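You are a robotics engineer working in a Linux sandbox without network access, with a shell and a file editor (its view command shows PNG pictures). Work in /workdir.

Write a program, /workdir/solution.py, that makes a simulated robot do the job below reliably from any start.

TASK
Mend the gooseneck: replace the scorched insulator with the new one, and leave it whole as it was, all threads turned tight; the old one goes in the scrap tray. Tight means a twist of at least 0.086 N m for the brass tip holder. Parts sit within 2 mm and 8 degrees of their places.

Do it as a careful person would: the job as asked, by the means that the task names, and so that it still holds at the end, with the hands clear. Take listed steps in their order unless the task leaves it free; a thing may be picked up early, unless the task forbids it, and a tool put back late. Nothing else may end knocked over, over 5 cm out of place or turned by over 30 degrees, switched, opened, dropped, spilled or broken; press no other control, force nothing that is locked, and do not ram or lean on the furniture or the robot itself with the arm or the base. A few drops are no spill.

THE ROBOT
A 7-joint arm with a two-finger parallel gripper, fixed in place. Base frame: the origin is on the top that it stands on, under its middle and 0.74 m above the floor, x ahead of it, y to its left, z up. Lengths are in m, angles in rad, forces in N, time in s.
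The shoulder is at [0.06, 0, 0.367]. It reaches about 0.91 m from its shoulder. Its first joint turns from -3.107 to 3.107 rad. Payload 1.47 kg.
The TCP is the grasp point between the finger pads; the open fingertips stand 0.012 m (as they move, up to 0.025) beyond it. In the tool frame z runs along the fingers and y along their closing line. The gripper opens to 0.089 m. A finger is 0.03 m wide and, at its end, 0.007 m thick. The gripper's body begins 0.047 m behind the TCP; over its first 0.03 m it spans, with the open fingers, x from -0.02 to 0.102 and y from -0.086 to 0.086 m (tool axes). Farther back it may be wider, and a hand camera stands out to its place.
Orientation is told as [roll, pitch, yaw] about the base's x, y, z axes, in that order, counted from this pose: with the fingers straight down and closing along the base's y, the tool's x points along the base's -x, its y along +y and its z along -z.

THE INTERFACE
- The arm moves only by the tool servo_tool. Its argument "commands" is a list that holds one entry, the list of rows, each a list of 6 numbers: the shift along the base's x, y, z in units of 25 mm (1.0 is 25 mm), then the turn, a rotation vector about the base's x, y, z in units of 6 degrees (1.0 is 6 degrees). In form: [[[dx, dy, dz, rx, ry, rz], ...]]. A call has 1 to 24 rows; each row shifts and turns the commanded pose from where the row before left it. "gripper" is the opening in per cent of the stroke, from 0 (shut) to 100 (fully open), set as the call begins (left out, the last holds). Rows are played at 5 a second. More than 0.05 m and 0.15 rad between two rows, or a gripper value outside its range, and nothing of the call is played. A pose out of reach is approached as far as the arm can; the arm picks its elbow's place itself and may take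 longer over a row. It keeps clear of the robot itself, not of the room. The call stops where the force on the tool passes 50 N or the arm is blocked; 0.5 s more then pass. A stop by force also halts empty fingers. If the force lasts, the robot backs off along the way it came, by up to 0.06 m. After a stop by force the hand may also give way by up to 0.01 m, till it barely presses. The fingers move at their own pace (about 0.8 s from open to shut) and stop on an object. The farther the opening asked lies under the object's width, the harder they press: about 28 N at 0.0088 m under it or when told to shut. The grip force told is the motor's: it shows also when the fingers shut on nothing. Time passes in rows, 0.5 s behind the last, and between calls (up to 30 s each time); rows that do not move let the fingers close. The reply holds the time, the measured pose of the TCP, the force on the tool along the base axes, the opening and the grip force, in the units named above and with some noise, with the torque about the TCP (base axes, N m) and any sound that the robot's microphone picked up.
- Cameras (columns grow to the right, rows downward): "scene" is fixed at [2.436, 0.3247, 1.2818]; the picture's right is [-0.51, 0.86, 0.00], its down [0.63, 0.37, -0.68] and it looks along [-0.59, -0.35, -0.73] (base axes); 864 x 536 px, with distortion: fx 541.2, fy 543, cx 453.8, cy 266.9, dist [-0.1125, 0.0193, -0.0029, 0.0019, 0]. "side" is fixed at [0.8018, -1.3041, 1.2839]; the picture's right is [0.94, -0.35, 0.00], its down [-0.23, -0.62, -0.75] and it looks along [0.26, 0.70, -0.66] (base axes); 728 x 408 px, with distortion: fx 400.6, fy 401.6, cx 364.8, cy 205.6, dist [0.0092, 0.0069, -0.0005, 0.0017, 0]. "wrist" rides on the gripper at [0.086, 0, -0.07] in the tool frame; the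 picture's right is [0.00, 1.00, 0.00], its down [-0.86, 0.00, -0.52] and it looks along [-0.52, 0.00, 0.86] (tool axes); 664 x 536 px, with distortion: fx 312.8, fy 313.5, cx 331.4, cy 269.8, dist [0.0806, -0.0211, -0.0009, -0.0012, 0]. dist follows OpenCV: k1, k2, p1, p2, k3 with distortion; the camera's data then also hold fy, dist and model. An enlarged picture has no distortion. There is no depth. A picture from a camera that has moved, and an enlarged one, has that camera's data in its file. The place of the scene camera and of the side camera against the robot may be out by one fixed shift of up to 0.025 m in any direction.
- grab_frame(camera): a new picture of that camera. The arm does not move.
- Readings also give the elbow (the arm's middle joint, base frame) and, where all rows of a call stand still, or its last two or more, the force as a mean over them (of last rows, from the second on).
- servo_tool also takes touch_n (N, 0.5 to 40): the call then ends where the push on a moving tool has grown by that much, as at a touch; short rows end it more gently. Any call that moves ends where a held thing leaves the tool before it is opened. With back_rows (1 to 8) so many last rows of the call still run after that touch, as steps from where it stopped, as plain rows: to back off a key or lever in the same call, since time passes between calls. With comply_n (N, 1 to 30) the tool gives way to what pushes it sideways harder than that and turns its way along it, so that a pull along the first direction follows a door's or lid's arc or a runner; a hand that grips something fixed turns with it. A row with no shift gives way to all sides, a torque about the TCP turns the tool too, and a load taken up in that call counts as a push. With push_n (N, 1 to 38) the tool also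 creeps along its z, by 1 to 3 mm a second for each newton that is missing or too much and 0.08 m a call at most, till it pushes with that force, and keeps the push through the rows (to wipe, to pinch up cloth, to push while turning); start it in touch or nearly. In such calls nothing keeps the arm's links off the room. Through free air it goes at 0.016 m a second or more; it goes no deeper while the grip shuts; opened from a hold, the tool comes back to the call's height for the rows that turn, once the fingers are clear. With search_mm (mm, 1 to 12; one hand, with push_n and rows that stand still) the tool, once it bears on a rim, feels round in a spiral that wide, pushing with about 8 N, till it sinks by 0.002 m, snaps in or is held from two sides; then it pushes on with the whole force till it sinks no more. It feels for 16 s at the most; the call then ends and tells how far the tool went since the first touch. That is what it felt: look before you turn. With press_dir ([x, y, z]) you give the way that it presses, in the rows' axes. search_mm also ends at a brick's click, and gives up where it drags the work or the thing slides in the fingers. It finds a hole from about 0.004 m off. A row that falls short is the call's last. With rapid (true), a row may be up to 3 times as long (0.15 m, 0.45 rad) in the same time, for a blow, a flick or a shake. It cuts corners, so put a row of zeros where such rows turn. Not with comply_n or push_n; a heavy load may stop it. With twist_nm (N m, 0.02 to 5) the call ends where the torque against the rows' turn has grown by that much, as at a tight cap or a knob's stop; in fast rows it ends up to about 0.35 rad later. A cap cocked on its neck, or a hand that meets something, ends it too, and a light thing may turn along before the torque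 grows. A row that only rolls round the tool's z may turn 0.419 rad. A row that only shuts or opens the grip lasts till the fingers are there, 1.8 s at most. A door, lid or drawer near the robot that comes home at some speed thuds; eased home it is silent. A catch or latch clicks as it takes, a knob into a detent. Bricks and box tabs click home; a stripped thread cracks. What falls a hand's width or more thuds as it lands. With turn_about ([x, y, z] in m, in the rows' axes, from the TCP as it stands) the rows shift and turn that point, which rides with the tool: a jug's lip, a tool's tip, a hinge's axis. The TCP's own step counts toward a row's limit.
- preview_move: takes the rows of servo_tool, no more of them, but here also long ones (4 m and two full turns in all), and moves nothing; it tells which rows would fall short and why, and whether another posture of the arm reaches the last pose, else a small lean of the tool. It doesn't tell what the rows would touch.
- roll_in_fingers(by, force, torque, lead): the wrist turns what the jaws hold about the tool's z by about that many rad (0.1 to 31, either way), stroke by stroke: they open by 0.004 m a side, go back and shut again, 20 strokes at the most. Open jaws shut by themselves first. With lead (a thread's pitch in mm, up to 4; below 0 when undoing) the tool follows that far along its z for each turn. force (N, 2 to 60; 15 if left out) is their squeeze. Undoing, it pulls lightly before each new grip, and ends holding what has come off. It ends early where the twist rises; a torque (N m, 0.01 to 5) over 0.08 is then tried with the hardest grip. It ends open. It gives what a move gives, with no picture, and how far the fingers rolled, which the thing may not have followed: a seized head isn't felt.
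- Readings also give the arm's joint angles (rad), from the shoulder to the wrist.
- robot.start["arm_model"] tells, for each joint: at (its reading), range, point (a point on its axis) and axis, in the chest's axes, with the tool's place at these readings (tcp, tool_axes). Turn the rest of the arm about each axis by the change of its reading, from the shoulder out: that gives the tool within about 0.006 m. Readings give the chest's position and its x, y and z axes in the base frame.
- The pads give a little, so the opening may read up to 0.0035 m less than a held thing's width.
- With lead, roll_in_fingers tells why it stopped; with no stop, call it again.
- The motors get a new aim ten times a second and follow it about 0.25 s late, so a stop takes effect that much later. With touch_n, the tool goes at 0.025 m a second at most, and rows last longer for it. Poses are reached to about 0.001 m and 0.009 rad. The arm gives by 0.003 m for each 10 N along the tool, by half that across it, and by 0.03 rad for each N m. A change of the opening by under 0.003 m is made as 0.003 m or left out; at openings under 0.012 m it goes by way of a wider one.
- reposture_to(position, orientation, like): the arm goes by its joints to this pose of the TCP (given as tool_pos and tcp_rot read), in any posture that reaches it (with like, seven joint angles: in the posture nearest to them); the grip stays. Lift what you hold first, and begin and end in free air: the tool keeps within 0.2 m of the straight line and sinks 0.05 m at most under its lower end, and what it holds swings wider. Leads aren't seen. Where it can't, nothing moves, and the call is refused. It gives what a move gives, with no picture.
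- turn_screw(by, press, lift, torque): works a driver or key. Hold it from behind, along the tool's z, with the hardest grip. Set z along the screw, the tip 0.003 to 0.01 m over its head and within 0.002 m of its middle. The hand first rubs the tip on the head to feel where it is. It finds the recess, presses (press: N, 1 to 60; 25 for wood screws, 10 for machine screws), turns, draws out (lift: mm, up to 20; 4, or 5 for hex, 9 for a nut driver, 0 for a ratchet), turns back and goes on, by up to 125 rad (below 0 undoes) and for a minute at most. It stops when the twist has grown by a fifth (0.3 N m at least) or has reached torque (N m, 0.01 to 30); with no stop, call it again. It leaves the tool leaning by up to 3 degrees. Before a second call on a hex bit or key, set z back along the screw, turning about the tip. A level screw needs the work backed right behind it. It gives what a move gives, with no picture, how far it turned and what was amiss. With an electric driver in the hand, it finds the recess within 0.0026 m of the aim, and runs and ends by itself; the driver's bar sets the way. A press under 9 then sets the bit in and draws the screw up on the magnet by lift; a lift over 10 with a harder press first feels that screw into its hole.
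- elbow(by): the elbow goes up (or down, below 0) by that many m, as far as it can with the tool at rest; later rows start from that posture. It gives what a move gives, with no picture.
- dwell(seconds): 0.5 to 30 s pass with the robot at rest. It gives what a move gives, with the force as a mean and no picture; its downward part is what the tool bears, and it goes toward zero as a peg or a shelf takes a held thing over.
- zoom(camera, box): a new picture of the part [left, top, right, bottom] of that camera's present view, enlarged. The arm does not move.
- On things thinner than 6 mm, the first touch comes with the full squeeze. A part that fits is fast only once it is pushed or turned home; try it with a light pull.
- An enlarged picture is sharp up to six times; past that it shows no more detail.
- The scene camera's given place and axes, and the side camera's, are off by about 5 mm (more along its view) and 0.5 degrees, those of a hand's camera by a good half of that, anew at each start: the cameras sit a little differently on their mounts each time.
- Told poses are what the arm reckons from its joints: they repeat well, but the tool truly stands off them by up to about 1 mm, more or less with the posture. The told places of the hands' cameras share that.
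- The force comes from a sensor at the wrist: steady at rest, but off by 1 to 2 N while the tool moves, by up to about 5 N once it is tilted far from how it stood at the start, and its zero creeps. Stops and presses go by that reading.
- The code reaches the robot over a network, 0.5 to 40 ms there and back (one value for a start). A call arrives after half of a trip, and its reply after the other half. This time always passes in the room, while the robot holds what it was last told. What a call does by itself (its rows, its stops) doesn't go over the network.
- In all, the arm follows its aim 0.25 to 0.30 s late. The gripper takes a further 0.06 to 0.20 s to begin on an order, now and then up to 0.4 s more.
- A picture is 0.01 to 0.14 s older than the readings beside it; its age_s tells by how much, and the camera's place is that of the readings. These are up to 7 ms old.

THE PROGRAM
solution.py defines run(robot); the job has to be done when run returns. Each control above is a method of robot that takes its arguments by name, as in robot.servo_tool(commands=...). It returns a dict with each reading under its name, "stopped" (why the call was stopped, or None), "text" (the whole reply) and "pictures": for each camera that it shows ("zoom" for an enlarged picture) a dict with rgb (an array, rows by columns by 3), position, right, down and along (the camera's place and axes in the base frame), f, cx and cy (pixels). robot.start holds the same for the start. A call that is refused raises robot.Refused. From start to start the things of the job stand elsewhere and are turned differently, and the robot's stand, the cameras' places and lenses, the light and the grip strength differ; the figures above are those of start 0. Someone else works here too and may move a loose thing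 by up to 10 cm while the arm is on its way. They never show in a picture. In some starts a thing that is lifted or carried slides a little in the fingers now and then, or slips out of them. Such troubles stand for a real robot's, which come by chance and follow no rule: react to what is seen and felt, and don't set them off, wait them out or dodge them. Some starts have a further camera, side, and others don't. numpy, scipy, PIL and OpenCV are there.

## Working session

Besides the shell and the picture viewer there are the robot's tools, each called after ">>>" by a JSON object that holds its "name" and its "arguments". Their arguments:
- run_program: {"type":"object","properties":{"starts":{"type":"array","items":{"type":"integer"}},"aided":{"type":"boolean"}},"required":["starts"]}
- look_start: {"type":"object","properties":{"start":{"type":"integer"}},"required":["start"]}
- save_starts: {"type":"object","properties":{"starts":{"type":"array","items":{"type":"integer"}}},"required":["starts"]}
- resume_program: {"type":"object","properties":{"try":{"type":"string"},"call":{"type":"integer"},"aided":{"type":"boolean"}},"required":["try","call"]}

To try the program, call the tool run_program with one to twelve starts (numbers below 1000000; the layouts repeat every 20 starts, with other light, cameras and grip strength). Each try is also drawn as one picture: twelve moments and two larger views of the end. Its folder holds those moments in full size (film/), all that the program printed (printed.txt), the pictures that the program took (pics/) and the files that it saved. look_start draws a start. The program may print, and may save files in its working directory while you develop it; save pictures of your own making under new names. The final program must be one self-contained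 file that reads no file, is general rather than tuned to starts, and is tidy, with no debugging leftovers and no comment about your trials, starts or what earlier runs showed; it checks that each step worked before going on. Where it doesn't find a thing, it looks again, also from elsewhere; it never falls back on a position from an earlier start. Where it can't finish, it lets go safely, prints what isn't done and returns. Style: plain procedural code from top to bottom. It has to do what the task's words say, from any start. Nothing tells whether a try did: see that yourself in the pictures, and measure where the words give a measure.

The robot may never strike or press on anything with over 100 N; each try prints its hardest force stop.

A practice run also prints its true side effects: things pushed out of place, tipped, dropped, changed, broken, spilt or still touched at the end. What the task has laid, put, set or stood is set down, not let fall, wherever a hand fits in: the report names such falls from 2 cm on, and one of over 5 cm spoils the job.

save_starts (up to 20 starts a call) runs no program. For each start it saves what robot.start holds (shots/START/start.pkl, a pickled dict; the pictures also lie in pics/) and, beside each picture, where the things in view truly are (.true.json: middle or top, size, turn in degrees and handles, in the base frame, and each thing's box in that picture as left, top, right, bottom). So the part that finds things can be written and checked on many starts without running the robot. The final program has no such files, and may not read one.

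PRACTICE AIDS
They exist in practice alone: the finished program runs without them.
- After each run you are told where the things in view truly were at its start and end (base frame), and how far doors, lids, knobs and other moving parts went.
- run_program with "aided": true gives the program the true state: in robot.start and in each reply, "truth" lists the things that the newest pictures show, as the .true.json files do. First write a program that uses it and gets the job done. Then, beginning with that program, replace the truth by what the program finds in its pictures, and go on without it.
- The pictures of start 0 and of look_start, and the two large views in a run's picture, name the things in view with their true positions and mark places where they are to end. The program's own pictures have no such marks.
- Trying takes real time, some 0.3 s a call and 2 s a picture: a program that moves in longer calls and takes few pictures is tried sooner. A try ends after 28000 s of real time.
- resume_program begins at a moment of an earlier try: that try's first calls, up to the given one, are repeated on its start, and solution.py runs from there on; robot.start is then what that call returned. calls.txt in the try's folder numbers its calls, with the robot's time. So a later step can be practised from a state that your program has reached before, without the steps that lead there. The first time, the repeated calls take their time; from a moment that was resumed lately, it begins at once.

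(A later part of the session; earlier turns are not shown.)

```bash
cd /workdir; ls; ls src dev; wc -l src/*; cat src/10_head.py src/20_geom.py
```

```text
dev
pics
runs
shots
solution.py
src
start0
dev:
aided.py
base.py
cal3.npy
cal4.npy
cal5.npy
cal6.npy
cal7.npy
cal8.npy
data.py
lib.py
mont.py
ring0.py
t1.py
t2.py
t3.py
t4.py
t5.py
t6.py
t7.py
vis0.py

src:
10_head.py
20_geom.py
30_match.py
40_map.py
50_move.py
60_look.py
   75 src/10_head.py
   81 src/20_geom.py
  160 src/30_match.py
  123 src/40_map.py
  149 src/50_move.py
  362 src/60_look.py
  950 total
"""Mend the gooseneck of a MIG torch: swap its scorched insulator for the new one.

The shroud, the diffuser and the tip holder are taken off and stood on the bench, the old
insulator goes in the scrap tray, and the stack is built up again on the new insulator.
Parts are found by matching their outlines in enlarged pictures of the wrist camera.
Lengths are in m, but for the parts' sections, which are in mm.
"""
from types import SimpleNamespace

import cv2
import numpy as np
from scipy.optimize import least_squares
from scipy.spatial.transform import Rotation

X, Y, Z = np.eye(3)

job = SimpleNamespace()     # what is known of the robot and the bench; filled in by run()


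class Trouble(Exception):
    """A step did not work and has to be done again."""


class GiveUp(Exception):
    """The job cannot be finished."""


# ---------------------------------------------------------------- the parts

def make_part(name, section, hexagon=0.0, **facts):
    """A turned part. section: its (radius, height) corners; hexagon: how high its flats reach.

    seat: the height of its foot on the neck; grip: the TCP's height over its foot when it is
    taken from above; narrowest: the least opening that can hold it; rests: the tilts in degrees
    at which it can lie on the bench; hem, slant: how far from its foot, and at what pitch of
    the hand, it is best taken when it lies on its side.
    """
    section = np.array(section, float)
    solid = np.zeros((800, 200), np.uint8)
    cv2.fillPoly(solid, [np.round(section * 10).astype(np.int32) + [0, 10]], 1)
    return SimpleNamespace(name=name, section=section / 1000, hexagon=hexagon / 1000,
                           solid=cv2.erode(solid, np.ones((5, 5), np.uint8)) > 0,
                           radius=section[:, 0].max() / 1000, length=section[:, 1].max() / 1000,
                           place=None, **facts)


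INSULATOR = dict(section=[(6.3, 0), (13.5, 0), (13.5, 4), (10, 4), (10, 13.5), (9.5, 14), (6.3, 14)],
                 seat=0.100, grip=0.031, narrowest=0.016, rests=(0, 90, 110, 180),
                 hem=-0.001, slant=-14)
OLD = make_part('scorched insulator', **INSULATOR)
NEW = make_part('new insulator', **INSULATOR)
HOLDER = make_part('tip holder', [(4, 0), (8.5, 0), (8.5, 14), (6, 14), (6, 26.8), (4.3, 27.8),
                                  (4.3, 38), (4.5, 38), (4.5, 50), (2.4, 56), (0, 56), (0, 10),
                                  (4, 10)], hexagon=14,
                   seat=0.114, grip=0.028, narrowest=0.004, rests=(0, 95), hem=0.0, slant=-14)
DIFFUSER = make_part('gas diffuser', [(6.3, 0), (9, 0), (9.5, 0.5), (9.5, 15.5), (9, 16), (6.3, 16)],
                     seat=0.128, grip=0.029, narrowest=0.015, rests=(0, 90), hem=0.0, slant=-7)
SHROUD = make_part('gas shroud', [(10.5, 0), (13.45, 0), (13.45, 16), (13, 22), (13, 45),
                                  (10.5, 68), (7.9, 68)],
                   seat=0.104, grip=0.044, narrowest=0.0195, rests=(0, 90, 180), hem=0.012, slant=-21)
MOUTH = make_part('mouth of the shroud', [(7.9, 0), (10.5, 0), (10.5, 0.01), (7.9, 0.01)], seat=0.172)
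STUD = make_part('neck', [(0, 0), (13, 0), (13, 5), (6, 5), (6, 17.5), (5, 18.5), (4, 18.5),
                          (4, 26.3), (3, 27.5), (0, 27.5)], seat=0.095)
PARTS = (OLD, NEW, HOLDER, DIFFUSER, SHROUD)

THREAD_PITCH = 0.00125
THREAD_START = 0.119        # height of the holder's foot as it enters the thread
TIGHT = 0.14                # N m, with a margin over what the task asks for

PLATE_SIZE = np.array([0.3, 0.1, 0.012])
TRAY_SIZE = np.array([0.13, 0.1, 0.03])
TRAY_FLOOR = 0.004
NECK_TO_PLATE = 0.1         # from the neck to the middle of the torch's plate
# The torch's tube and its clamps: from, to (along the plate, from the neck), half width, top.
TORCH_BOXES = ((-0.012, 0.13, 0.013, 0.072), (0.125, 0.25, 0.031, 0.09))


# ---------------------------------------------------------------- geometry

def unit(v):
    return v / (np.linalg.norm(v, axis=-1, keepdims=True) + 1e-12)


def wrap(angle):
    return (angle + np.pi) % (2 * np.pi) - np.pi


def heading(v):
    return np.arctan2(v[1], v[0])


def turned(vector):
    """The rotation matrix of a rotation vector."""
    return Rotation.from_rotvec(vector).as_matrix()


def pose(point, frame=np.eye(3)):
    """A pose as a 4 x 4 matrix. That of a part lies in its foot, with z along its axis."""
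    result = np.eye(4)
    result[:3, :3], result[:3, 3] = frame, point
    return result


def shifted(place, shift):
    return pose(shift) @ place


def apply(place, points):
    return points @ place[:3, :3].T + place[:3, 3]


def at(point, height):
    return np.array([point[0], point[1], height])


def apart(a, b):
    """The level distance between points."""
    return np.linalg.norm((a - b)[..., :2], axis=-1)


def tilt_of(place):
    return np.arccos(np.clip(place[2, 2], -1, 1))


def middle(part, place):
    return apply(place, Z * part.length / 2)


def circle(part, r, z, angle):
    """Points round a part at one corner of its section, in its own frame."""
    if part.hexagon and r == part.radius:
        r = r / np.cos(angle % (np.pi / 3) - np.pi / 6)
    return np.stack([r * np.cos(angle), r * np.sin(angle), np.full(len(angle), z)], -1)


def skin(part, place):
    """Points on the surface of a part."""
    angle = np.linspace(0, 2 * np.pi, 24, endpoint=False)
    return apply(place, np.concatenate([circle(part, r, z, angle) for r, z in part.section]))


def lowest(part, place):
    return skin(part, place)[:, 2].min()


def pierces(part, place, points, eye):
    """Which lines of sight from points to the eye pass through a part."""
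    points, eye = apply(np.linalg.inv(place), points), apply(np.linalg.inv(place), eye)
    rays = points[:, None] + unit(eye - points)[:, None] * np.geomspace(0.0005, 0.07, 70)[:, None]
    radius = np.hypot(rays[..., 0], rays[..., 1])
    if part.hexagon:
        angle = np.arctan2(rays[..., 1], rays[..., 0]) % (np.pi / 3) - np.pi / 6
        flats = (rays[..., 2] < part.hexagon) & (radius > 0.007)
        radius = np.where(flats, radius * np.cos(angle), radius)
    return part.solid[np.clip(np.round(rays[..., 2] * 1e4 + 10).astype(int), 0, 799),
                      np.minimum(np.round(radius * 1e4).astype(int), 199)].any(1)
```

```bash
cd /workdir; cat src/30_match.py src/40_map.py
```

```text
# ---------------------------------------------------------------- matching outlines

def make_view(picture, mount=np.eye(4)):
    """A picture with its camera; mount is how the camera truly sits, against its told pose."""
    axes = np.array([picture['right'], picture['down'], picture['along']]).T
    told = pose(picture['position'], Rotation.from_matrix(axes).as_matrix())
    return SimpleNamespace(rgb=np.asarray(picture['rgb'], np.float32), told=told,
                           camera=told @ mount,
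                           f=np.array([picture['f'], picture.get('fy', picture['f'])]),
                           centre=np.array([picture['cx'], picture['cy']]),
                           dist=picture.get('dist'), tool=None, gap=0.0, blockers=[], edges={})


def project(view, points):
    """Pixels of points; those that the lens cannot see lie far outside the picture."""
    local = apply(np.linalg.inv(view.camera), points)
    xy = local[..., :2] / np.maximum(local[..., 2:], 1e-4)
    r2 = (xy ** 2).sum(-1, keepdims=True)
    if view.dist is not None:
        k1, k2, p1, p2, k3 = view.dist
        p = np.array([p2, p1])
        xy = xy * (1 + r2 * (k1 + r2 * (k2 + r2 * k3)) + 2 * (xy @ p)[..., None]) + r2 * p
    return np.where(r2 < 2.2, xy * view.f + view.centre, -1e4)


def sample(image, pixels):
    """The image's values at a two-dimensional array of pixels, zero outside it."""
    pixels = np.clip(pixels, -1e4, 1e4).astype(np.float32)
    return cv2.remap(image, pixels[..., 0], pixels[..., 1], cv2.INTER_LINEAR)


def behind_hand(view, points):
    """Which points the fingers hide from the wrist camera."""
    to_tool = np.linalg.inv(view.tool)
    points, eye = apply(to_tool, points), apply(to_tool, view.camera[:3, 3])
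    hidden = np.zeros(points.shape[:-1], bool)
    for x in (-0.014, 0.0, 0.014):
        share = (x - eye[0]) / (points[..., 0] - eye[0] - 1e-9)
        _, y, z = np.moveaxis(eye + share[..., None] * (points - eye), -1, 0)
        outside = np.abs(y) - view.gap / 2
        finger = (outside > -0.0005) & (outside < 0.012 + 0.9 * (0.026 - z)) & (z < 0.026)
        hidden |= (share > 0) & (share < 1) & (finger | (z < -0.04))
    return hidden


def outline(view, part, place):
    """The edges of a part that the camera sees: points on them and their directions."""
    eye = apply(np.linalg.inv(place), view.camera[:3, 3])
    lines = []
    for before, (r, z), after in zip(np.roll(part.section, 1, 0), part.section,
                                     np.roll(part.section, -1, 0)):
        bend = unit((r, z) - before) @ unit(after - (r, z))
        if r > 0 and bend < 0.8:
            lines.append(circle(part, r, z, np.linspace(0, 2 * np.pi, 73)))
        rise = after[1] - z
        if rise > 0.003:
            slope = (after[0] - r) / rise
            graze = (r + slope * (eye[2] - z)) / np.hypot(*eye[:2])
            if z < part.hexagon:
                angles = np.arange(6) * np.pi / 3
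            else:
                angles = heading(eye) + np.arccos(np.clip(graze, -1, 1)) * np.array([-1, 1])
                angles = angles[:2 * int(abs(graze) < 1)]
            for low, high in zip(circle(part, r, z, angles), circle(part, *after, angles)):
                lines.append(np.linspace(low, high, int(rise / 0.001) + 1))
    points = apply(place, np.concatenate([(line[1:] + line[:-1]) / 2 for line in lines]))
    steps = np.concatenate([np.diff(line, axis=0) for line in lines]) @ place[:3, :3].T

    hidden = pierces(part, place, points, view.camera[:3, 3])
    for other in view.blockers:
        if other is not part and apart(other.place[:3, 3], place[:3, 3]) < 0.06:
            hidden |= pierces(other, other.place, points, view.camera[:3, 3])
    if view.tool is not None:
        hidden |= behind_hand(view, points)
    return points[~hidden], steps[~hidden]


def edge_field(view, blur):
    """Per pixel the doubled direction of the colour gradient, of length 1 at a clear edge."""
    blur = round(2 ** (np.round(2 * np.log2(max(blur, 1.2))) / 2), 1)
    if blur not in view.edges:
        smooth = cv2.GaussianBlur(view.rgb, (0, 0), blur)
        gx = cv2.Sobel(smooth, cv2.CV_32F, 1, 0, scale=blur / 8)
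        gy = cv2.Sobel(smooth, cv2.CV_32F, 0, 1, scale=blur / 8)
        xx, yy, xy = [cv2.transform(g, np.ones((1, 3))) for g in (gx * gx, gy * gy, gx * gy)]
        faint = 0.05 * cv2.transform(smooth, np.ones((1, 3)) / 3) + 0.6
        view.edges[blur] = np.dstack([xx - yy, 2 * xy]) / (xx + yy + faint ** 2)[..., None]
    return view.edges[blur]


def pixels_per_m(view, point):
    return view.f[0] / np.linalg.norm(point - view.camera[:3, 3])


def support(view, part, place, shifts, blur):
    """For each shift of the part, how well the picture's edges bear out its outline (up to 1)."""
    points, steps = outline(view, part, place)
    if len(points) < 20:
        return np.zeros(len(shifts))
    along = project(view, points + steps) - project(view, points)
    weight = np.linalg.norm(along, axis=1) + 1e-9
    wanted = np.stack([along[:, 1] ** 2 - along[:, 0] ** 2, -2 * along[:, 0] * along[:, 1]], -1)
    field = edge_field(view, blur * pixels_per_m(view, points.mean(0)))
    found = sample(field, project(view, points + shifts[:, None]))
    return (found * wanted / weight[:, None]).sum((1, 2)) / weight.sum()


def refine(view, part, place, shifts, turns):
    """Draw the outline onto the nearest edges. The rows of shifts and of turns give the ways
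    the part is free to move, each as long as that move is likely to be."""
    smooth = cv2.GaussianBlur(view.rgb, (0, 0), 1.0)
    moved = np.zeros(len(shifts) + len(turns))
    for reach in (0.0012, 0.001, 0.0008, 0.0006, 0.0005, 0.0004, 0.0003):
        points, steps = outline(view, part, place)
        if len(points) < 20:
            break
        pivot, pixels = middle(part, place), project(view, points)
        normal = unit(project(view, points + steps) - pixels) @ np.array([[0, 1], [-1, 0]])
        span = max(reach * pixels_per_m(view, pivot), 2.0)
        offsets = np.linspace(-span, span, 25)
        across = sample(smooth, pixels[:, None] + offsets[:, None] * normal[:, None])
        slope = np.linalg.norm(np.gradient(across, offsets, axis=1), axis=2)
        slope /= across.mean((1, 2))[:, None] + 10
        peak = (slope / (slope.max(1, keepdims=True) + 1e-6)) ** 8 + 1e-9
        error = peak @ offsets / peak.sum(1)
        trust = np.minimum(slope.max(1) / 0.05, 1) ** 2 * (np.abs(error) < 0.85 * span)
        motions = [np.broadcast_to(s, points.shape) for s in shifts]
        motions += [np.cross(t, points - pivot) for t in turns]
        effect = np.stack([((project(view, points + 0.01 * m) - pixels) * normal).sum(1) * 100
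                           for m in motions], 1)
        change = np.zeros(len(moved))
        for _ in range(6):
            weight = 0.1 * trust / (1 + ((error - effect @ change) / (0.3 * span)) ** 2) ** 2
            change = np.linalg.solve(effect.T * weight @ effect + np.eye(len(moved)),
                                     effect.T * weight @ error - moved)
        moved += change
        turn = turned(change[len(shifts):] @ np.reshape(turns, (-1, 3)))
        place = pose(pivot + change[:len(shifts)] @ np.array(shifts), turn) @ shifted(place, -pivot)
    return place


def grid(first, second, reach):
    """Shifts within reach along two directions."""
    steps = np.arange(-reach, reach + 1e-6, max(0.001, reach / 20))
    shifts = (steps[:, None, None] * first + steps[:, None] * second).reshape(-1, 3)
    return shifts[np.linalg.norm(shifts, axis=1) <= reach * 1.05]


def match(view, part, guesses, offsets, shifts, turns=()):
    """Try each guessed pose at all offsets and refine the best; gives (support, pose)."""
    tried = []
    for guess in guesses:
        scores = support(view, part, guess, offsets, 0.0005)
        tried.append((scores.max(), shifted(guess, offsets[scores.argmax()])))
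    tried.sort(key=lambda entry: -entry[0])
    refined = [refine(view, part, place, shifts, turns) for _, place in tried[:3]]
    scores = [support(view, part, place, np.zeros((1, 3)), 0.0002)[0] for place in refined]
    return max(scores), refined[int(np.argmax(scores))]


# ---------------------------------------------------------------- mapping the bench

CELL = 0.003
CELLS = np.stack(np.meshgrid(*[np.arange(-1, 1, CELL)] * 2, [0.0]), -1)[:, :, 0]


def colours(view):
    """Masks of the bench's green, the torch plate's blue, the tray's red and the whole picture."""
    r, g, b = np.moveaxis(np.log(cv2.GaussianBlur(view.rgb, (0, 0), 0.8) + 4), -1, 0)
    green = (g - r > 0.07) & (g - b > 0.05) & (g - b < 0.5) & (2 * g - r - b > 0.22)
    blue = (b - g > 0.09) & (b - r > 0.11)
    red = (r - g > 0.45) & (np.abs(g - b) < 0.35)
    return np.dstack([green, blue, red, np.ones_like(red)]).astype(np.float32)


def chart(views, height):
    """Maps of where any of the views shows green, blue, red, anything, taken to be that high."""
    maps = np.zeros(CELLS.shape[:2] + (4,), bool)
    for view in views:
        shown = sample(colours(view), project(view, CELLS + Z * height)) > 0.5
        if view.tool is not None:
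            shown &= ~behind_hand(view, CELLS + Z * height)[..., None]
        maps |= shown
    return np.moveaxis(maps, -1, 0)


def lookup(layer, points):
    """A map layer's values at points."""
    index = np.clip(np.round((points[..., :2] + 1) / CELL).astype(int), 0, len(CELLS) - 1)
    return layer[index[..., 1], index[..., 0]]


def disc(radius):
    return cv2.getStructuringElement(cv2.MORPH_ELLIPSE, (2 * int(radius / CELL) + 1,) * 2)


def depth_inside(mask):
    return cv2.distanceTransform(mask.astype(np.uint8), cv2.DIST_L2, 5) * CELL


def bench_top(green):
    """The bench as a mask: the rectangle round all large green patches."""
    green = cv2.morphologyEx(green.astype(np.uint8), cv2.MORPH_OPEN, disc(0.012))
    patches = cv2.findContours(green, cv2.RETR_EXTERNAL, cv2.CHAIN_APPROX_SIMPLE)[0]
    patches = [patch for patch in patches if cv2.contourArea(patch) * CELL ** 2 > 0.02]
    top = np.zeros_like(green)
    if patches:
        corners = cv2.boxPoints(cv2.minAreaRect(np.concatenate(patches)))
        cv2.fillConvexPoly(top, np.round(corners).astype(np.int32), 1)
    return top > 0


def fit_box(own, green, size):
    """The pose of the rectangle that covers most of its own colour and least green, or None."""
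    own = cv2.morphologyEx(own.astype(np.uint8), cv2.MORPH_OPEN, disc(0.003))
    evidence = own - (green & (own == 0)).astype(np.float32)
    half = int(np.hypot(*size[:2]) / 2 / CELL) + 4
    likely = cv2.blur(np.float32(own), (half, half)) * cv2.blur(np.float32(green), (2 * half,) * 2)
    row, column = np.unravel_index(likely.argmax(), own.shape)
    window = np.s_[max(row - 2 * half, 0):row + 2 * half, max(column - 2 * half, 0):column + 2 * half]
    y, x = np.mgrid[-half:half + 1, -half:half + 1] * CELL
    best, found = 0.15, None
    for angle in np.radians(np.arange(0, 180, 1.5)):
        out = np.maximum(np.abs(x * np.cos(angle) + y * np.sin(angle)) - size[0] / 2,
                         np.abs(y * np.cos(angle) - x * np.sin(angle)) - size[1] / 2)
        box = np.clip(0.5 - out / CELL, 0, 1)
        score = cv2.filter2D(evidence[window], -1, box / box.sum(), borderType=cv2.BORDER_CONSTANT)
        if score.max() > best:
            best = score.max()
            found = pose(CELLS[window][np.unravel_index(score.argmax(), score.shape)], turned(Z * angle))
    return found


def within(box, size, points, margin=0.0):
    """Whether points lie over a rectangle."""
    local = apply(np.linalg.inv(box), points)
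    return (np.abs(local[..., :2]) < size[:2] / 2 + margin).all(-1)


def floor_under(point):
    """The height of what a thing rests on there: the torch's plate, the tray or the bench."""
    if within(job.torch @ pose(X * NECK_TO_PLATE), PLATE_SIZE, point):
        return PLATE_SIZE[2]
    return TRAY_FLOOR if job.tray is not None and within(job.tray, TRAY_SIZE, point) else 0.0


def neck(height=0.0):
    """A point on the axis of the neck."""
    return at(job.torch[:3, 3], height)


def stack_top():
    return max(skin(part, part.place)[:, 2].max() for part in job.stack)


def on_neck(part):
    return any(other is part for other in job.stack)


def leave_neck(part):
    job.stack = [other for other in job.stack if other is not part]


def slab(start, end, half_width, height):
    """Points that cover a level rectangle."""
    x, y = np.meshgrid(np.linspace(start, end, int((end - start) / 0.005) + 2),
                       np.linspace(-half_width, half_width, int(half_width / 0.0025) + 2))
    return np.stack([x.ravel(), y.ravel(), np.full(x.size, height)], -1)


def obstacles(but):
    """Points on top of everything that the hand has to miss, but for one part."""
    plate = (NECK_TO_PLATE - PLATE_SIZE[0] / 2, NECK_TO_PLATE + PLATE_SIZE[0] / 2,
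             PLATE_SIZE[1] / 2, PLATE_SIZE[2])
    points = [job.clutter] + [apply(job.torch, slab(*box)) for box in (plate, *TORCH_BOXES)]
    points += [skin(part, part.place) for part in (STUD, *PARTS)
               if part is not but and part.place is not None]
    if job.tray is not None:
        rim = slab(-TRAY_SIZE[0] / 2, TRAY_SIZE[0] / 2, TRAY_SIZE[1] / 2, TRAY_SIZE[2])
        points.append(apply(job.tray, rim[~within(np.eye(4), TRAY_SIZE, rim, -0.007)]))
    return np.concatenate(points)
```

```bash
cd /workdir; cat src/50_move.py src/60_look.py
```

```text
# ---------------------------------------------------------------- moving

SHOULDER = np.array([0.06, 0.0, 0.367])
DOWN = np.diag([-1.0, 1.0, -1.0])       # the tool's axes at zero roll, pitch and yaw
FULL_OPENING = 0.0888
FINGERTIP = 0.0255                      # how far the nearly shut fingers reach past the TCP
SAFE_HEIGHT = 0.215                     # the empty hand passes over the whole torch


def hand(point, yaw, pitch=0.0):
    """A tool pose with a level closing line. A pitch over zero raises the camera's side."""
    return pose(point, turned(Z * yaw) @ turned(Y * pitch) @ DOWN)


def angles_of(tool):
    return Rotation.from_matrix(tool[:3, :3] @ DOWN).as_euler('xyz')


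def natural_yaw(point):
    """The yaw that leaves the last joint in the middle of its range, with the camera outward."""
    return heading(point - SHOULDER) - np.pi


def swing_of(tool):
    """About how far the last joint is from the middle of its range in this pose."""
    return wrap(natural_yaw(tool[:3, 3]) - angles_of(tool)[2])


def in_reach(tool):
    wrist = apply(tool, Z * -0.244) - SHOULDER
    return np.linalg.norm(wrist) < 0.7 and np.hypot(*wrist[:2]) > 0.2 and abs(swing_of(tool)) < 2.7


def tool_now():
    frame = Rotation.from_euler('xyz', job.reading['tcp_rot']).as_matrix() @ DOWN
    return pose(job.reading['tool_pos'], frame)


def follow(path, **options):
    """Lead the tool through a list of poses; gives whether a touch or a twist stopped it."""
    rows = []
    for start, end in zip([job.aim] + path, path):
        turn = Rotation.from_matrix(end[:3, :3] @ start[:3, :3].T).as_rotvec()
        rows.append(np.r_[(end - start)[:3, 3] / 0.025, turn / np.radians(6)].tolist())
    for first in range(0, len(rows), 24):
        job.reading = job.robot.servo_tool(commands=[rows[first:first + 24]], **options)
        stopped, short = job.reading['stopped'] or '', 'out of reach' in job.reading['text']
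        if stopped or short:
            break
    astray = np.linalg.norm((tool_now() - path[-1])[:3, 3]) > 0.002
    job.aim = tool_now() if stopped or short or astray else path[-1]
    part = job.held
    if part is not None and (job.reading['finger_gap'] < part.narrowest or 'left the tool' in stopped):
        job.held = part.place = None
        raise Trouble(f'the {part.name} slipped out of the fingers')
    if short:
        raise Trouble('a pose was out of reach')
    return bool(stopped)


def move(goal, step=0.03, unwind=False, **options):
    """Go straight to a pose. With unwind, turn whichever way keeps the last joint in range."""
    start, end = job.aim[:3, 3], goal[:3, 3]
    first = angles_of(job.aim)
    change = wrap(angles_of(goal) - first)
    if unwind:
        joint = job.reading['joint angles'][6] + wrap(natural_yaw(end) - natural_yaw(start))
        change[2] = joint - wrap(joint - change[2])
    count = int(np.ceil(max(np.linalg.norm(end - start) / step, np.abs(change).sum() / 0.14) - 0.01))
    path = [pose(start + share * (end - start),
                 Rotation.from_euler('xyz', first + share * change).as_matrix() @ DOWN)
            for share in np.linspace(0, 1, count + 1)[1:]]
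    return count > 0 and follow(path, **options)


def move_gently(goal, **options):
    """Move through what should be free air, ready to stop at a touch."""
    if move(goal, step=0.02, touch_n=5, **options):
        raise Trouble('the hand touched something on its way')


def at_height(tool, height):
    return pose(at(tool[:3, 3], height), tool[:3, :3])


def settle(goal):
    """Take out what is left of the level error in free air."""
    for _ in range(4):
        error = at((goal - tool_now())[:3, 3], 0)
        if np.linalg.norm(error) < 0.0004:
            break
        follow([shifted(job.aim, 0.8 * error)])
    job.aim = goal


def set_opening(gap):
    follow([job.aim], gripper=100 * gap / FULL_OPENING)


def let_go(gap=0.048):
    if job.held is not None:
        job.held.place = tool_now() @ job.hold
        job.held = None
    set_opening(gap)


def hang(tool):
    """How far below the TCP the fingers or the held part reach in this pose."""
    depth = FINGERTIP + 0.004
    if job.held is not None:
        depth = max(depth, tool[2, 3] - lowest(job.held, tool @ job.hold))
        if not job.hold_seen:
            depth = FINGERTIP + job.held.length
    return depth


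def passing_height(*tools):
    if job.held is None:
        return SAFE_HEIGHT
    return stack_top() + 0.012 + max(hang(tool) for tool in tools)


def rise():
    """Go straight up until the hand and what it holds can pass over the neck."""
    height = passing_height(job.aim)
    if job.aim[2, 3] < height - 0.002:
        move(at_height(job.aim, height), step=0.012)


def travel(goal):
    """Rise and go to the pose over the goal at which the neck can still be passed."""
    rise()
    ends = [hand(tool[:3, 3], yaw, min(pitch, 0.55))
            for tool in (job.aim, goal) for _, pitch, yaw in [angles_of(tool)]]
    height = max(passing_height(job.aim, goal, *ends), goal[2, 3])
    go = move if job.held is None else move_gently
    if angles_of(job.aim)[1] > 0.6 or job.aim[2, 3] < height - 0.004:
        go(at_height(ends[0], max(height, job.aim[2, 3])))
    go(at_height(ends[1], height), unwind=True)
    go(at_height(goal, height))


def hover(point, swing=0.0, height=SAFE_HEIGHT):
    """Bring the upright hand over a point, or as near as the arm reaches."""
    out = at(point - SHOULDER, 0)
    point = at(SHOULDER + unit(out) * np.clip(np.linalg.norm(out), 0.25, 0.66), height)
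    travel(hand(point, natural_yaw(point) - swing))


# ---------------------------------------------------------------- looking

CLEAR = 0.55                # the support at which a match is believed
SURVEY_HEIGHT = 0.32
NO_SHIFT = np.zeros((1, 3))


def wrist_view(picture):
    view = make_view(picture, job.mount)
    view.tool = view.told @ np.linalg.inv(job.eye)
    view.gap, view.blockers = job.reading['finger_gap'], job.stack
    return view


def look():
    return wrist_view(job.robot.grab_frame(camera='wrist')['pictures']['wrist'])


def zoom(points, margin):
    """An enlarged wrist picture of some points and of what is within a margin of them."""
    job.lens.camera = tool_now() @ job.eye @ job.mount
    size = np.array(job.lens.rgb.shape[1::-1])
    pixels = np.clip(project(job.lens, np.reshape(points, (-1, 3))), 0, size)
    span = np.ptp(pixels, axis=0) + 2 * margin * pixels_per_m(job.lens, np.reshape(points, (-1, 3))[0])
    span = size * np.clip((span / size).max(), 1 / 6, 1)
    corner = np.clip((pixels.min(0) + pixels.max(0) - span) / 2, 0, size - span)
    box = np.round(np.r_[corner, corner + span]).astype(int).tolist()
    return wrist_view(job.robot.zoom(camera='wrist', box=box)['pictures']['zoom'])


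def spins(part, place):
    """A part's pose at each turn about its axis that makes it look different."""
    return [place @ pose(NO_SHIFT[0], turned(Z * angle))
            for angle in np.radians(range(0, 60, 10) if part.hexagon else [0])]


def spin_freedom(part, place):
    return [place[:3, 2] * 0.2] if part.hexagon else []


def shift_torch(point):
    """Take note that the neck stands at this point."""
    shift = at(point, 0) - neck()
    job.torch = shifted(job.torch, shift)
    for part in job.stack:
        part.place = shifted(part.place, shift)


def see_neck(reach=0.01):
    """Measure where the neck is, by the topmost part on it; gives the support of the match."""
    top = job.stack[-1]
    view = zoom(skin(top, top.place), reach + 0.004)
    level = [X * 0.01, Y * 0.01]
    score, place = match(view, top, spins(top, top.place), grid(X, Y, reach), level,
                         spin_freedom(top, top.place))
    if score > CLEAR:
        shift_torch(neck() + (place - top.place)[:3, 3])
        if top in (OLD, NEW, DIFFUSER):     # these have play, so ask what they sit on
            core = job.stack[-2]
            shift_torch(neck() + (refine(view, core, core.place, level, []) - core.place)[:3, 3])
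    return score


def see_on_neck(part):
    """Whether the part sits on the neck, at whatever height; notes its pose."""
    frame = part.place[:3, :3] if on_neck(part) else turned(Z * natural_yaw(neck()))
    below = max(other.place[2, 3] + other.length for other in job.stack if other is not part)
    seated = pose(neck(part.seat), frame)
    view = zoom(np.r_[skin(part, seated), [neck(below + part.length / 2)]], 0.01)
    for heights in ([part.seat], np.arange(part.seat + 0.004, below + 0.002, 0.004)):
        guesses = [guess for height in heights for guess in spins(part, at_height(seated, height))]
        score, place = match(view, part, guesses, grid(X, Y, 0.005), np.eye(3) * 0.003,
                             [X * 0.03, Y * 0.03] + spin_freedom(part, seated))
        if score > CLEAR + 0.05 and apart(place[:3, 3], neck()) < 0.008:
            leave_neck(part)
            part.place = place
            job.stack.append(part)
            return True
    return False


def resting_match(view, part, guesses, reach):
    """Match a part that rests on a level surface."""
    axis = guesses[0][:3, 2]
    lying = abs(axis[2]) < 0.8
    score, place = match(view, part, guesses, grid(X, Y, reach), [X * 0.01, Y * 0.01],
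                         [Z * 0.2] if lying or part.hexagon else [])
    if lying:
        axis = place[:3, 2]
        turns = [Z * 0.1, unit(np.cross(Z, axis)) * 0.1] + spin_freedom(part, place)
        score, place = match(view, part, [place], NO_SHIFT, [X * 0.01, Y * 0.01, Z * 0.002], turns)
    if part in (OLD, NEW, DIFFUSER) and is_white(view, part, place) != (part is NEW):
        score = 0.0
    return score, place


def is_white(view, part, place):
    """Whether a part is pale and colourless against the surface round it."""
    points = skin(part, place)
    centre = middle(part, place)
    own = sample(view.rgb, project(view, centre + 0.85 * (points - centre))[None])[0]
    around = sample(view.rgb, project(view, centre + 0.025 * unit(points - centre))[None])[0]
    r, g, b = np.percentile(own, 65, axis=0) + 4
    return bool(g > 1.1 * np.median(around[:, 1]) and r < 1.22 * g)


def see_resting(part, reach=0.012):
    """Whether the part rests about where it is thought to; notes its pose."""
    base = floor_under(middle(part, part.place)) - lowest(part, part.place)
    guess = shifted(part.place, Z * base)
    if abs(guess[2, 2]) > 0.8:
        level = hand(guess[:3, 3], heading(guess[:3, 0]), 0.0) if guess[2, 2] < 0 else \
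            pose(guess[:3, 3], turned(Z * heading(guess[:3, 0])))
        guess = shifted(level, Z * (floor_under(level[:3, 3]) - lowest(part, level)))
    view = zoom(skin(part, guess), reach + 0.004)
    score, place = resting_match(view, part, spins(part, guess), reach)
    if score > CLEAR:
        part.place = place
    return score > CLEAR


def identify(part, point):
    """Match a part, in every way that it can rest, at a blob; gives (support, pose)."""
    view = zoom(point, 0.7 * part.length + 0.025)
    sight, floor = point - view.camera[:3, 3], floor_under(point)
    found = []
    for tilt in np.radians(part.rests):
        lying = np.sin(tilt) > 0.5
        guesses = []
        for yaw in np.arange(0, 2 * np.pi, min(0.005 / part.length, 0.2) if lying else 7):
            frame = turned(Z * (yaw + natural_yaw(point))) @ turned(Y * tilt) @ turned(Z * np.pi / 6)
            centred = pose(-frame[:, 2] * part.length / 2, frame)
            height = floor - lowest(part, centred)
            guess = shifted(centred, point + sight * (height - point[2]) / sight[2])
            guesses += [guess] if lying else spins(part, guess)
        found.append(resting_match(view, part, guesses, 0.006 + 0.15 * part.length))
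        if found[-1][0] > 0.78:
            break
    return max(found, key=lambda entry: entry[0])


def blobs(view):
    """Points on small things that lie on the bench, on the plate or in the tray."""
    green, blue, red, seen = chart([view], 0.01)
    if job.tray is not None:
        red &= within(job.tray, TRAY_SIZE, CELLS, 0.02)
    odd = (seen & job.ground & ~(green | blue | red)).astype(np.uint8)
    eye = view.camera[:3, 3]
    solids = [np.r_[slab(*box), slab(*box[:3], box[3] - 0.03)] for box in TORCH_BOXES]
    solids = [apply(job.torch, solid) for solid in solids]
    solids.append(np.concatenate([skin(part, part.place) for part in job.stack]
                                 + [skin(STUD, pose(neck(0.05)))]))
    for solid in solids:
        shadow = eye + (solid - eye) * ((0.01 - eye[2]) / (solid[:, 2:] - eye[2]))
        cv2.fillConvexPoly(odd, cv2.convexHull(np.int32(np.round((shadow[:, :2] + 1) / CELL))), 0)
    odd = cv2.morphologyEx(odd, cv2.MORPH_CLOSE, disc(0.003))
    odd = cv2.morphologyEx(odd, cv2.MORPH_OPEN, np.ones((3, 3), np.uint8))
    _, _, stats, centres = cv2.connectedComponentsWithStats(odd)
    return [at(centre * CELL - 1, 0.01) for centre, area in zip(centres, stats[:, 4] * CELL ** 2)
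            if 1.2e-4 < area < 4e-3]


def search(part):
    """Look over the bench from one place after another until the part is found."""
    near = neck() if part.place is None else part.place[:3, 3]
    part.place = None
    along = job.torch[:3, 0]
    places = [(neck() + along * 0.06, swing) for swing in (0, 2.1, -2.1)]
    places += [(neck() + turned(Z * angle) @ along * 0.18, 0) for angle in np.arange(5) * 1.257]
    for point, swing in places:
        hover(point, swing, SURVEY_HEIGHT)
        view = look()
        known = [middle(other, other.place) for other in PARTS if other.place is not None]
        points = [p for p in blobs(view) if apart(p, near) < 0.55]
        points.sort(key=lambda p: apart(p, near) + any(apart(p, k) < 0.02 for k in known))
        best, place = CLEAR + 0.05, None
        for point in points[:6]:
            score, found = identify(part, point)
            taken = any(np.linalg.norm(middle(part, found) - k) < 0.01 for k in known)
            if score > best and not (taken and score < 0.78):
                best, place = score, found
            if best > 0.75:
                break
        if place is not None:
            part.place = place
            return
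    raise GiveUp(f'the {part.name} is nowhere to be seen')


def find(part):
    """Look for a part where it was left, then on the neck, then all over the bench."""
    if part.place is not None and not on_neck(part):
        hover(middle(part, part.place))
        if see_resting(part):
            return
    if part is not OLD or not on_neck(NEW):
        hover(neck())
        if see_on_neck(part):
            return
        if on_neck(part) or see_neck() < CLEAR:
            find_torch()
            hover(neck())
            if see_on_neck(part):
                return
    leave_neck(part)
    search(part)


def see_held():
    """Measure how the held part sits in the fingers; gives whether it could be made out."""
    part = job.held
    expected = tool_now() @ job.hold
    for slides, tips, reach in (([0], [0], 0.004),
                                (np.arange(0, part.length, 0.007), np.arange(-4, 5) * 0.1, 0.006)):
        view = zoom(np.r_[skin(part, expected), skin(part, expected) - Z * slides[-1]], 0.008)
        expected = view.tool @ job.hold
        across, closing, along = view.tool[:3, :3].T
        pad = apply(view.tool, Z * 0.018)
        guesses = [pose(pad, turned(closing * tip)) @ shifted(expected, -Z * slide - pad)
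                   for slide in slides for tip in tips]
        score, place = match(view, part, guesses, grid(across, along, reach),
                             [across * 0.004, closing * 0.001, along * 0.004],
                             [closing * 0.06, across * 0.01] + spin_freedom(part, expected))
        job.hold_seen = score > CLEAR
        if job.hold_seen:
            job.hold = np.linalg.inv(view.tool) @ place
            break
    return job.hold_seen


# ---------------------------------------------------------------- getting to know the bench

def find_plate_roughly():
    """The plate's pose from the room's cameras, or else by sweeping the wrist camera round."""
    views = [make_view(picture) for name, picture in job.robot.start['pictures'].items()
             if name != 'wrist']
    for bearing in (0, 0, 0.7, 1.4, 0.7, 0, -0.7, -1.4):
        for view in views:
            green, blue, _, _ = chart([view], 0.01)
            job.bench = bench_top(green)
            plate = fit_box(blue & job.bench, green, PLATE_SIZE)
            if plate is not None:
                return plate
        hover(SHOULDER + turned(Z * bearing) @ X * 0.5, height=0.42)
        views = [look(), make_view(job.robot.grab_frame(camera='scene')['pictures']['scene'])]
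    raise GiveUp('the torch is nowhere to be seen')


def find_torch():
    """Find the plate with the wrist camera, and the neck at one of its ends."""
    centre = apply(job.torch, X * NECK_TO_PLATE)
    views = []
    for swing in (0, 1.6, -1.6):
        hover(centre + unit(at(centre - SHOULDER, 0)) * 0.04, swing, SURVEY_HEIGHT + 0.03)
        views.append(look())
        green, blue, _, _ = chart(views, PLATE_SIZE[2])
        plate = fit_box(blue & (apart(CELLS, centre) < 0.33), green, PLATE_SIZE)
        if plate is None:
            continue
        ends = [plate @ pose(NO_SHIFT[0], turned(Z * angle)) @ pose(-X * NECK_TO_PLATE)
                for angle in (0, np.pi)]
        for end in sorted(ends, key=lambda end: apart(end[:3, 3], neck())):
            shift_torch(end[:3, 3])
            job.torch = end
            hover(neck(), height=SURVEY_HEIGHT)
            if see_neck(0.025) > CLEAR:
                return
    raise GiveUp('the neck of the torch is nowhere to be seen')


def calibrate():
    """Work out how the wrist camera truly sits, by watching the shroud's mouth from all round.
    Gives the wide pictures taken on the way, or nothing if the sightings disagree."""
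    sightings, pictures, eyes = [], [], []

    def misfit(unknown):
        mount = pose(unknown[:3], turned(unknown[3:6]))
        mouth = at(unknown[6:], MOUTH.seat)
        errors = [(apply(np.linalg.inv(told @ mount), mouth) - seen) / (0.00015, 0.00015, 0.0008)
                  for told, seen in sightings]
        return np.concatenate(errors + [unknown[:3] / 0.005, unknown[3:6] / 0.006])

    for swing, aside, height in ((0, 0, 0.32), (0, 0, 0.215), (1.8, 0, 0.215), (1.8, 0.05, 0.3),
                                 (-1.8, -0.05, 0.3), (-1.8, 0, 0.215)):
        hover(neck() + turned(Z * (natural_yaw(neck()) - swing)) @ Y * aside, swing, height)
        view = zoom(neck(MOUTH.seat), 0.024)
        view.blockers = []
        sight = unit(neck(MOUTH.seat) - view.camera[:3, 3])
        guesses = [pose(neck(MOUTH.seat) + sight * depth) for depth in np.arange(-3, 4) * 0.005]
        score, place = match(view, MOUTH, guesses, grid(X, Y, 0.012), np.eye(3) * 0.01)
        if score < CLEAR:
            continue
        sightings.append((view.told, apply(np.linalg.inv(view.camera), place[:3, 3])))
        eyes.append(np.linalg.inv(tool_now()) @ view.told)
        fit = least_squares(misfit, np.r_[np.zeros(6), neck()[:2]], x_scale=1e-3, loss='soft_l1')
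        job.mount = pose(fit.x[:3], turned(fit.x[3:6]))
        shift_torch(fit.x[6:])
        if height > SAFE_HEIGHT:
            pictures.append(job.robot.grab_frame(camera='wrist')['pictures']['wrist'])
    if len(sightings) < 5 or np.abs(fit.fun).max() > 5:
        job.mount = np.eye(4)
        return []
    turn = Rotation.from_matrix(np.array(eyes)[:, :3, :3]).mean().as_matrix()
    job.eye = pose(np.mean(eyes, axis=0)[:3, 3], turn)
    return [wrist_view(picture) for picture in pictures]


def see_tray(views):
    """Whether the views show the scrap tray; notes its pose."""
    green, _, red, _ = chart(views, TRAY_SIZE[2])
    tray = fit_box(red & job.bench, green, TRAY_SIZE)
    if tray is not None:
        job.tray = tray
    return tray is not None


def find_tray():
    """Look at the tray from right over it, after searching round the torch if need be."""
    for point, swing in [(None, 0)] + [(neck(), swing) for swing in (2.1, 0, -2.1)]:
        if point is not None:
            hover(point, swing, SURVEY_HEIGHT)
            see_tray([look()])
        if job.tray is not None:
            hover(job.tray[:3, 3], height=0.25)
            if see_tray([look()]):
                return
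    raise GiveUp('the scrap tray is nowhere to be seen')


def map_bench(views):
    """Note where the bench is free, and how high the things are that are not part of the job."""
    roughly = cv2.dilate(np.uint8(job.bench), disc(0.06)) > 0
    green = chart(views, 0.0)[0] & roughly
    job.bench = bench_top(green | (depth_inside(job.bench) > 0.05))
    see_tray(views)
    known = green | within(job.torch @ pose(X * NECK_TO_PLATE), PLATE_SIZE, CELLS, 0.012)
    if job.tray is not None:
        known |= within(job.tray, TRAY_SIZE, CELLS, 0.02)
    strange = cv2.morphologyEx(np.uint8(job.bench & ~known), cv2.MORPH_OPEN, disc(0.022)) > 0
    job.ground = job.bench & ~strange
    job.room, job.inland = depth_inside(green), depth_inside(job.bench)
    heights = np.minimum(0.02 + 2 * depth_inside(strange), 0.3)
    job.clutter = (CELLS + heights[..., None] * Z)[::3, ::3][strange[::3, ::3]]


def survey():
    """Find the torch, calibrate the wrist camera on it and map the bench."""
    plate = find_plate_roughly()
    if apart(apply(plate, X), SHOULDER) > apart(apply(plate, -X), SHOULDER):
        plate = plate @ pose(NO_SHIFT[0], turned(Z * np.pi))
    job.torch = plate @ pose(-X * NECK_TO_PLATE)
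    for part in job.stack:
        part.place = pose(neck(part.seat), turned(Z * natural_yaw(neck())))
    for _ in range(3):
        find_torch()
        views = calibrate()
        if views:
            map_bench(views)
            return
    raise GiveUp('the wrist camera could not be calibrated on the shroud')
```

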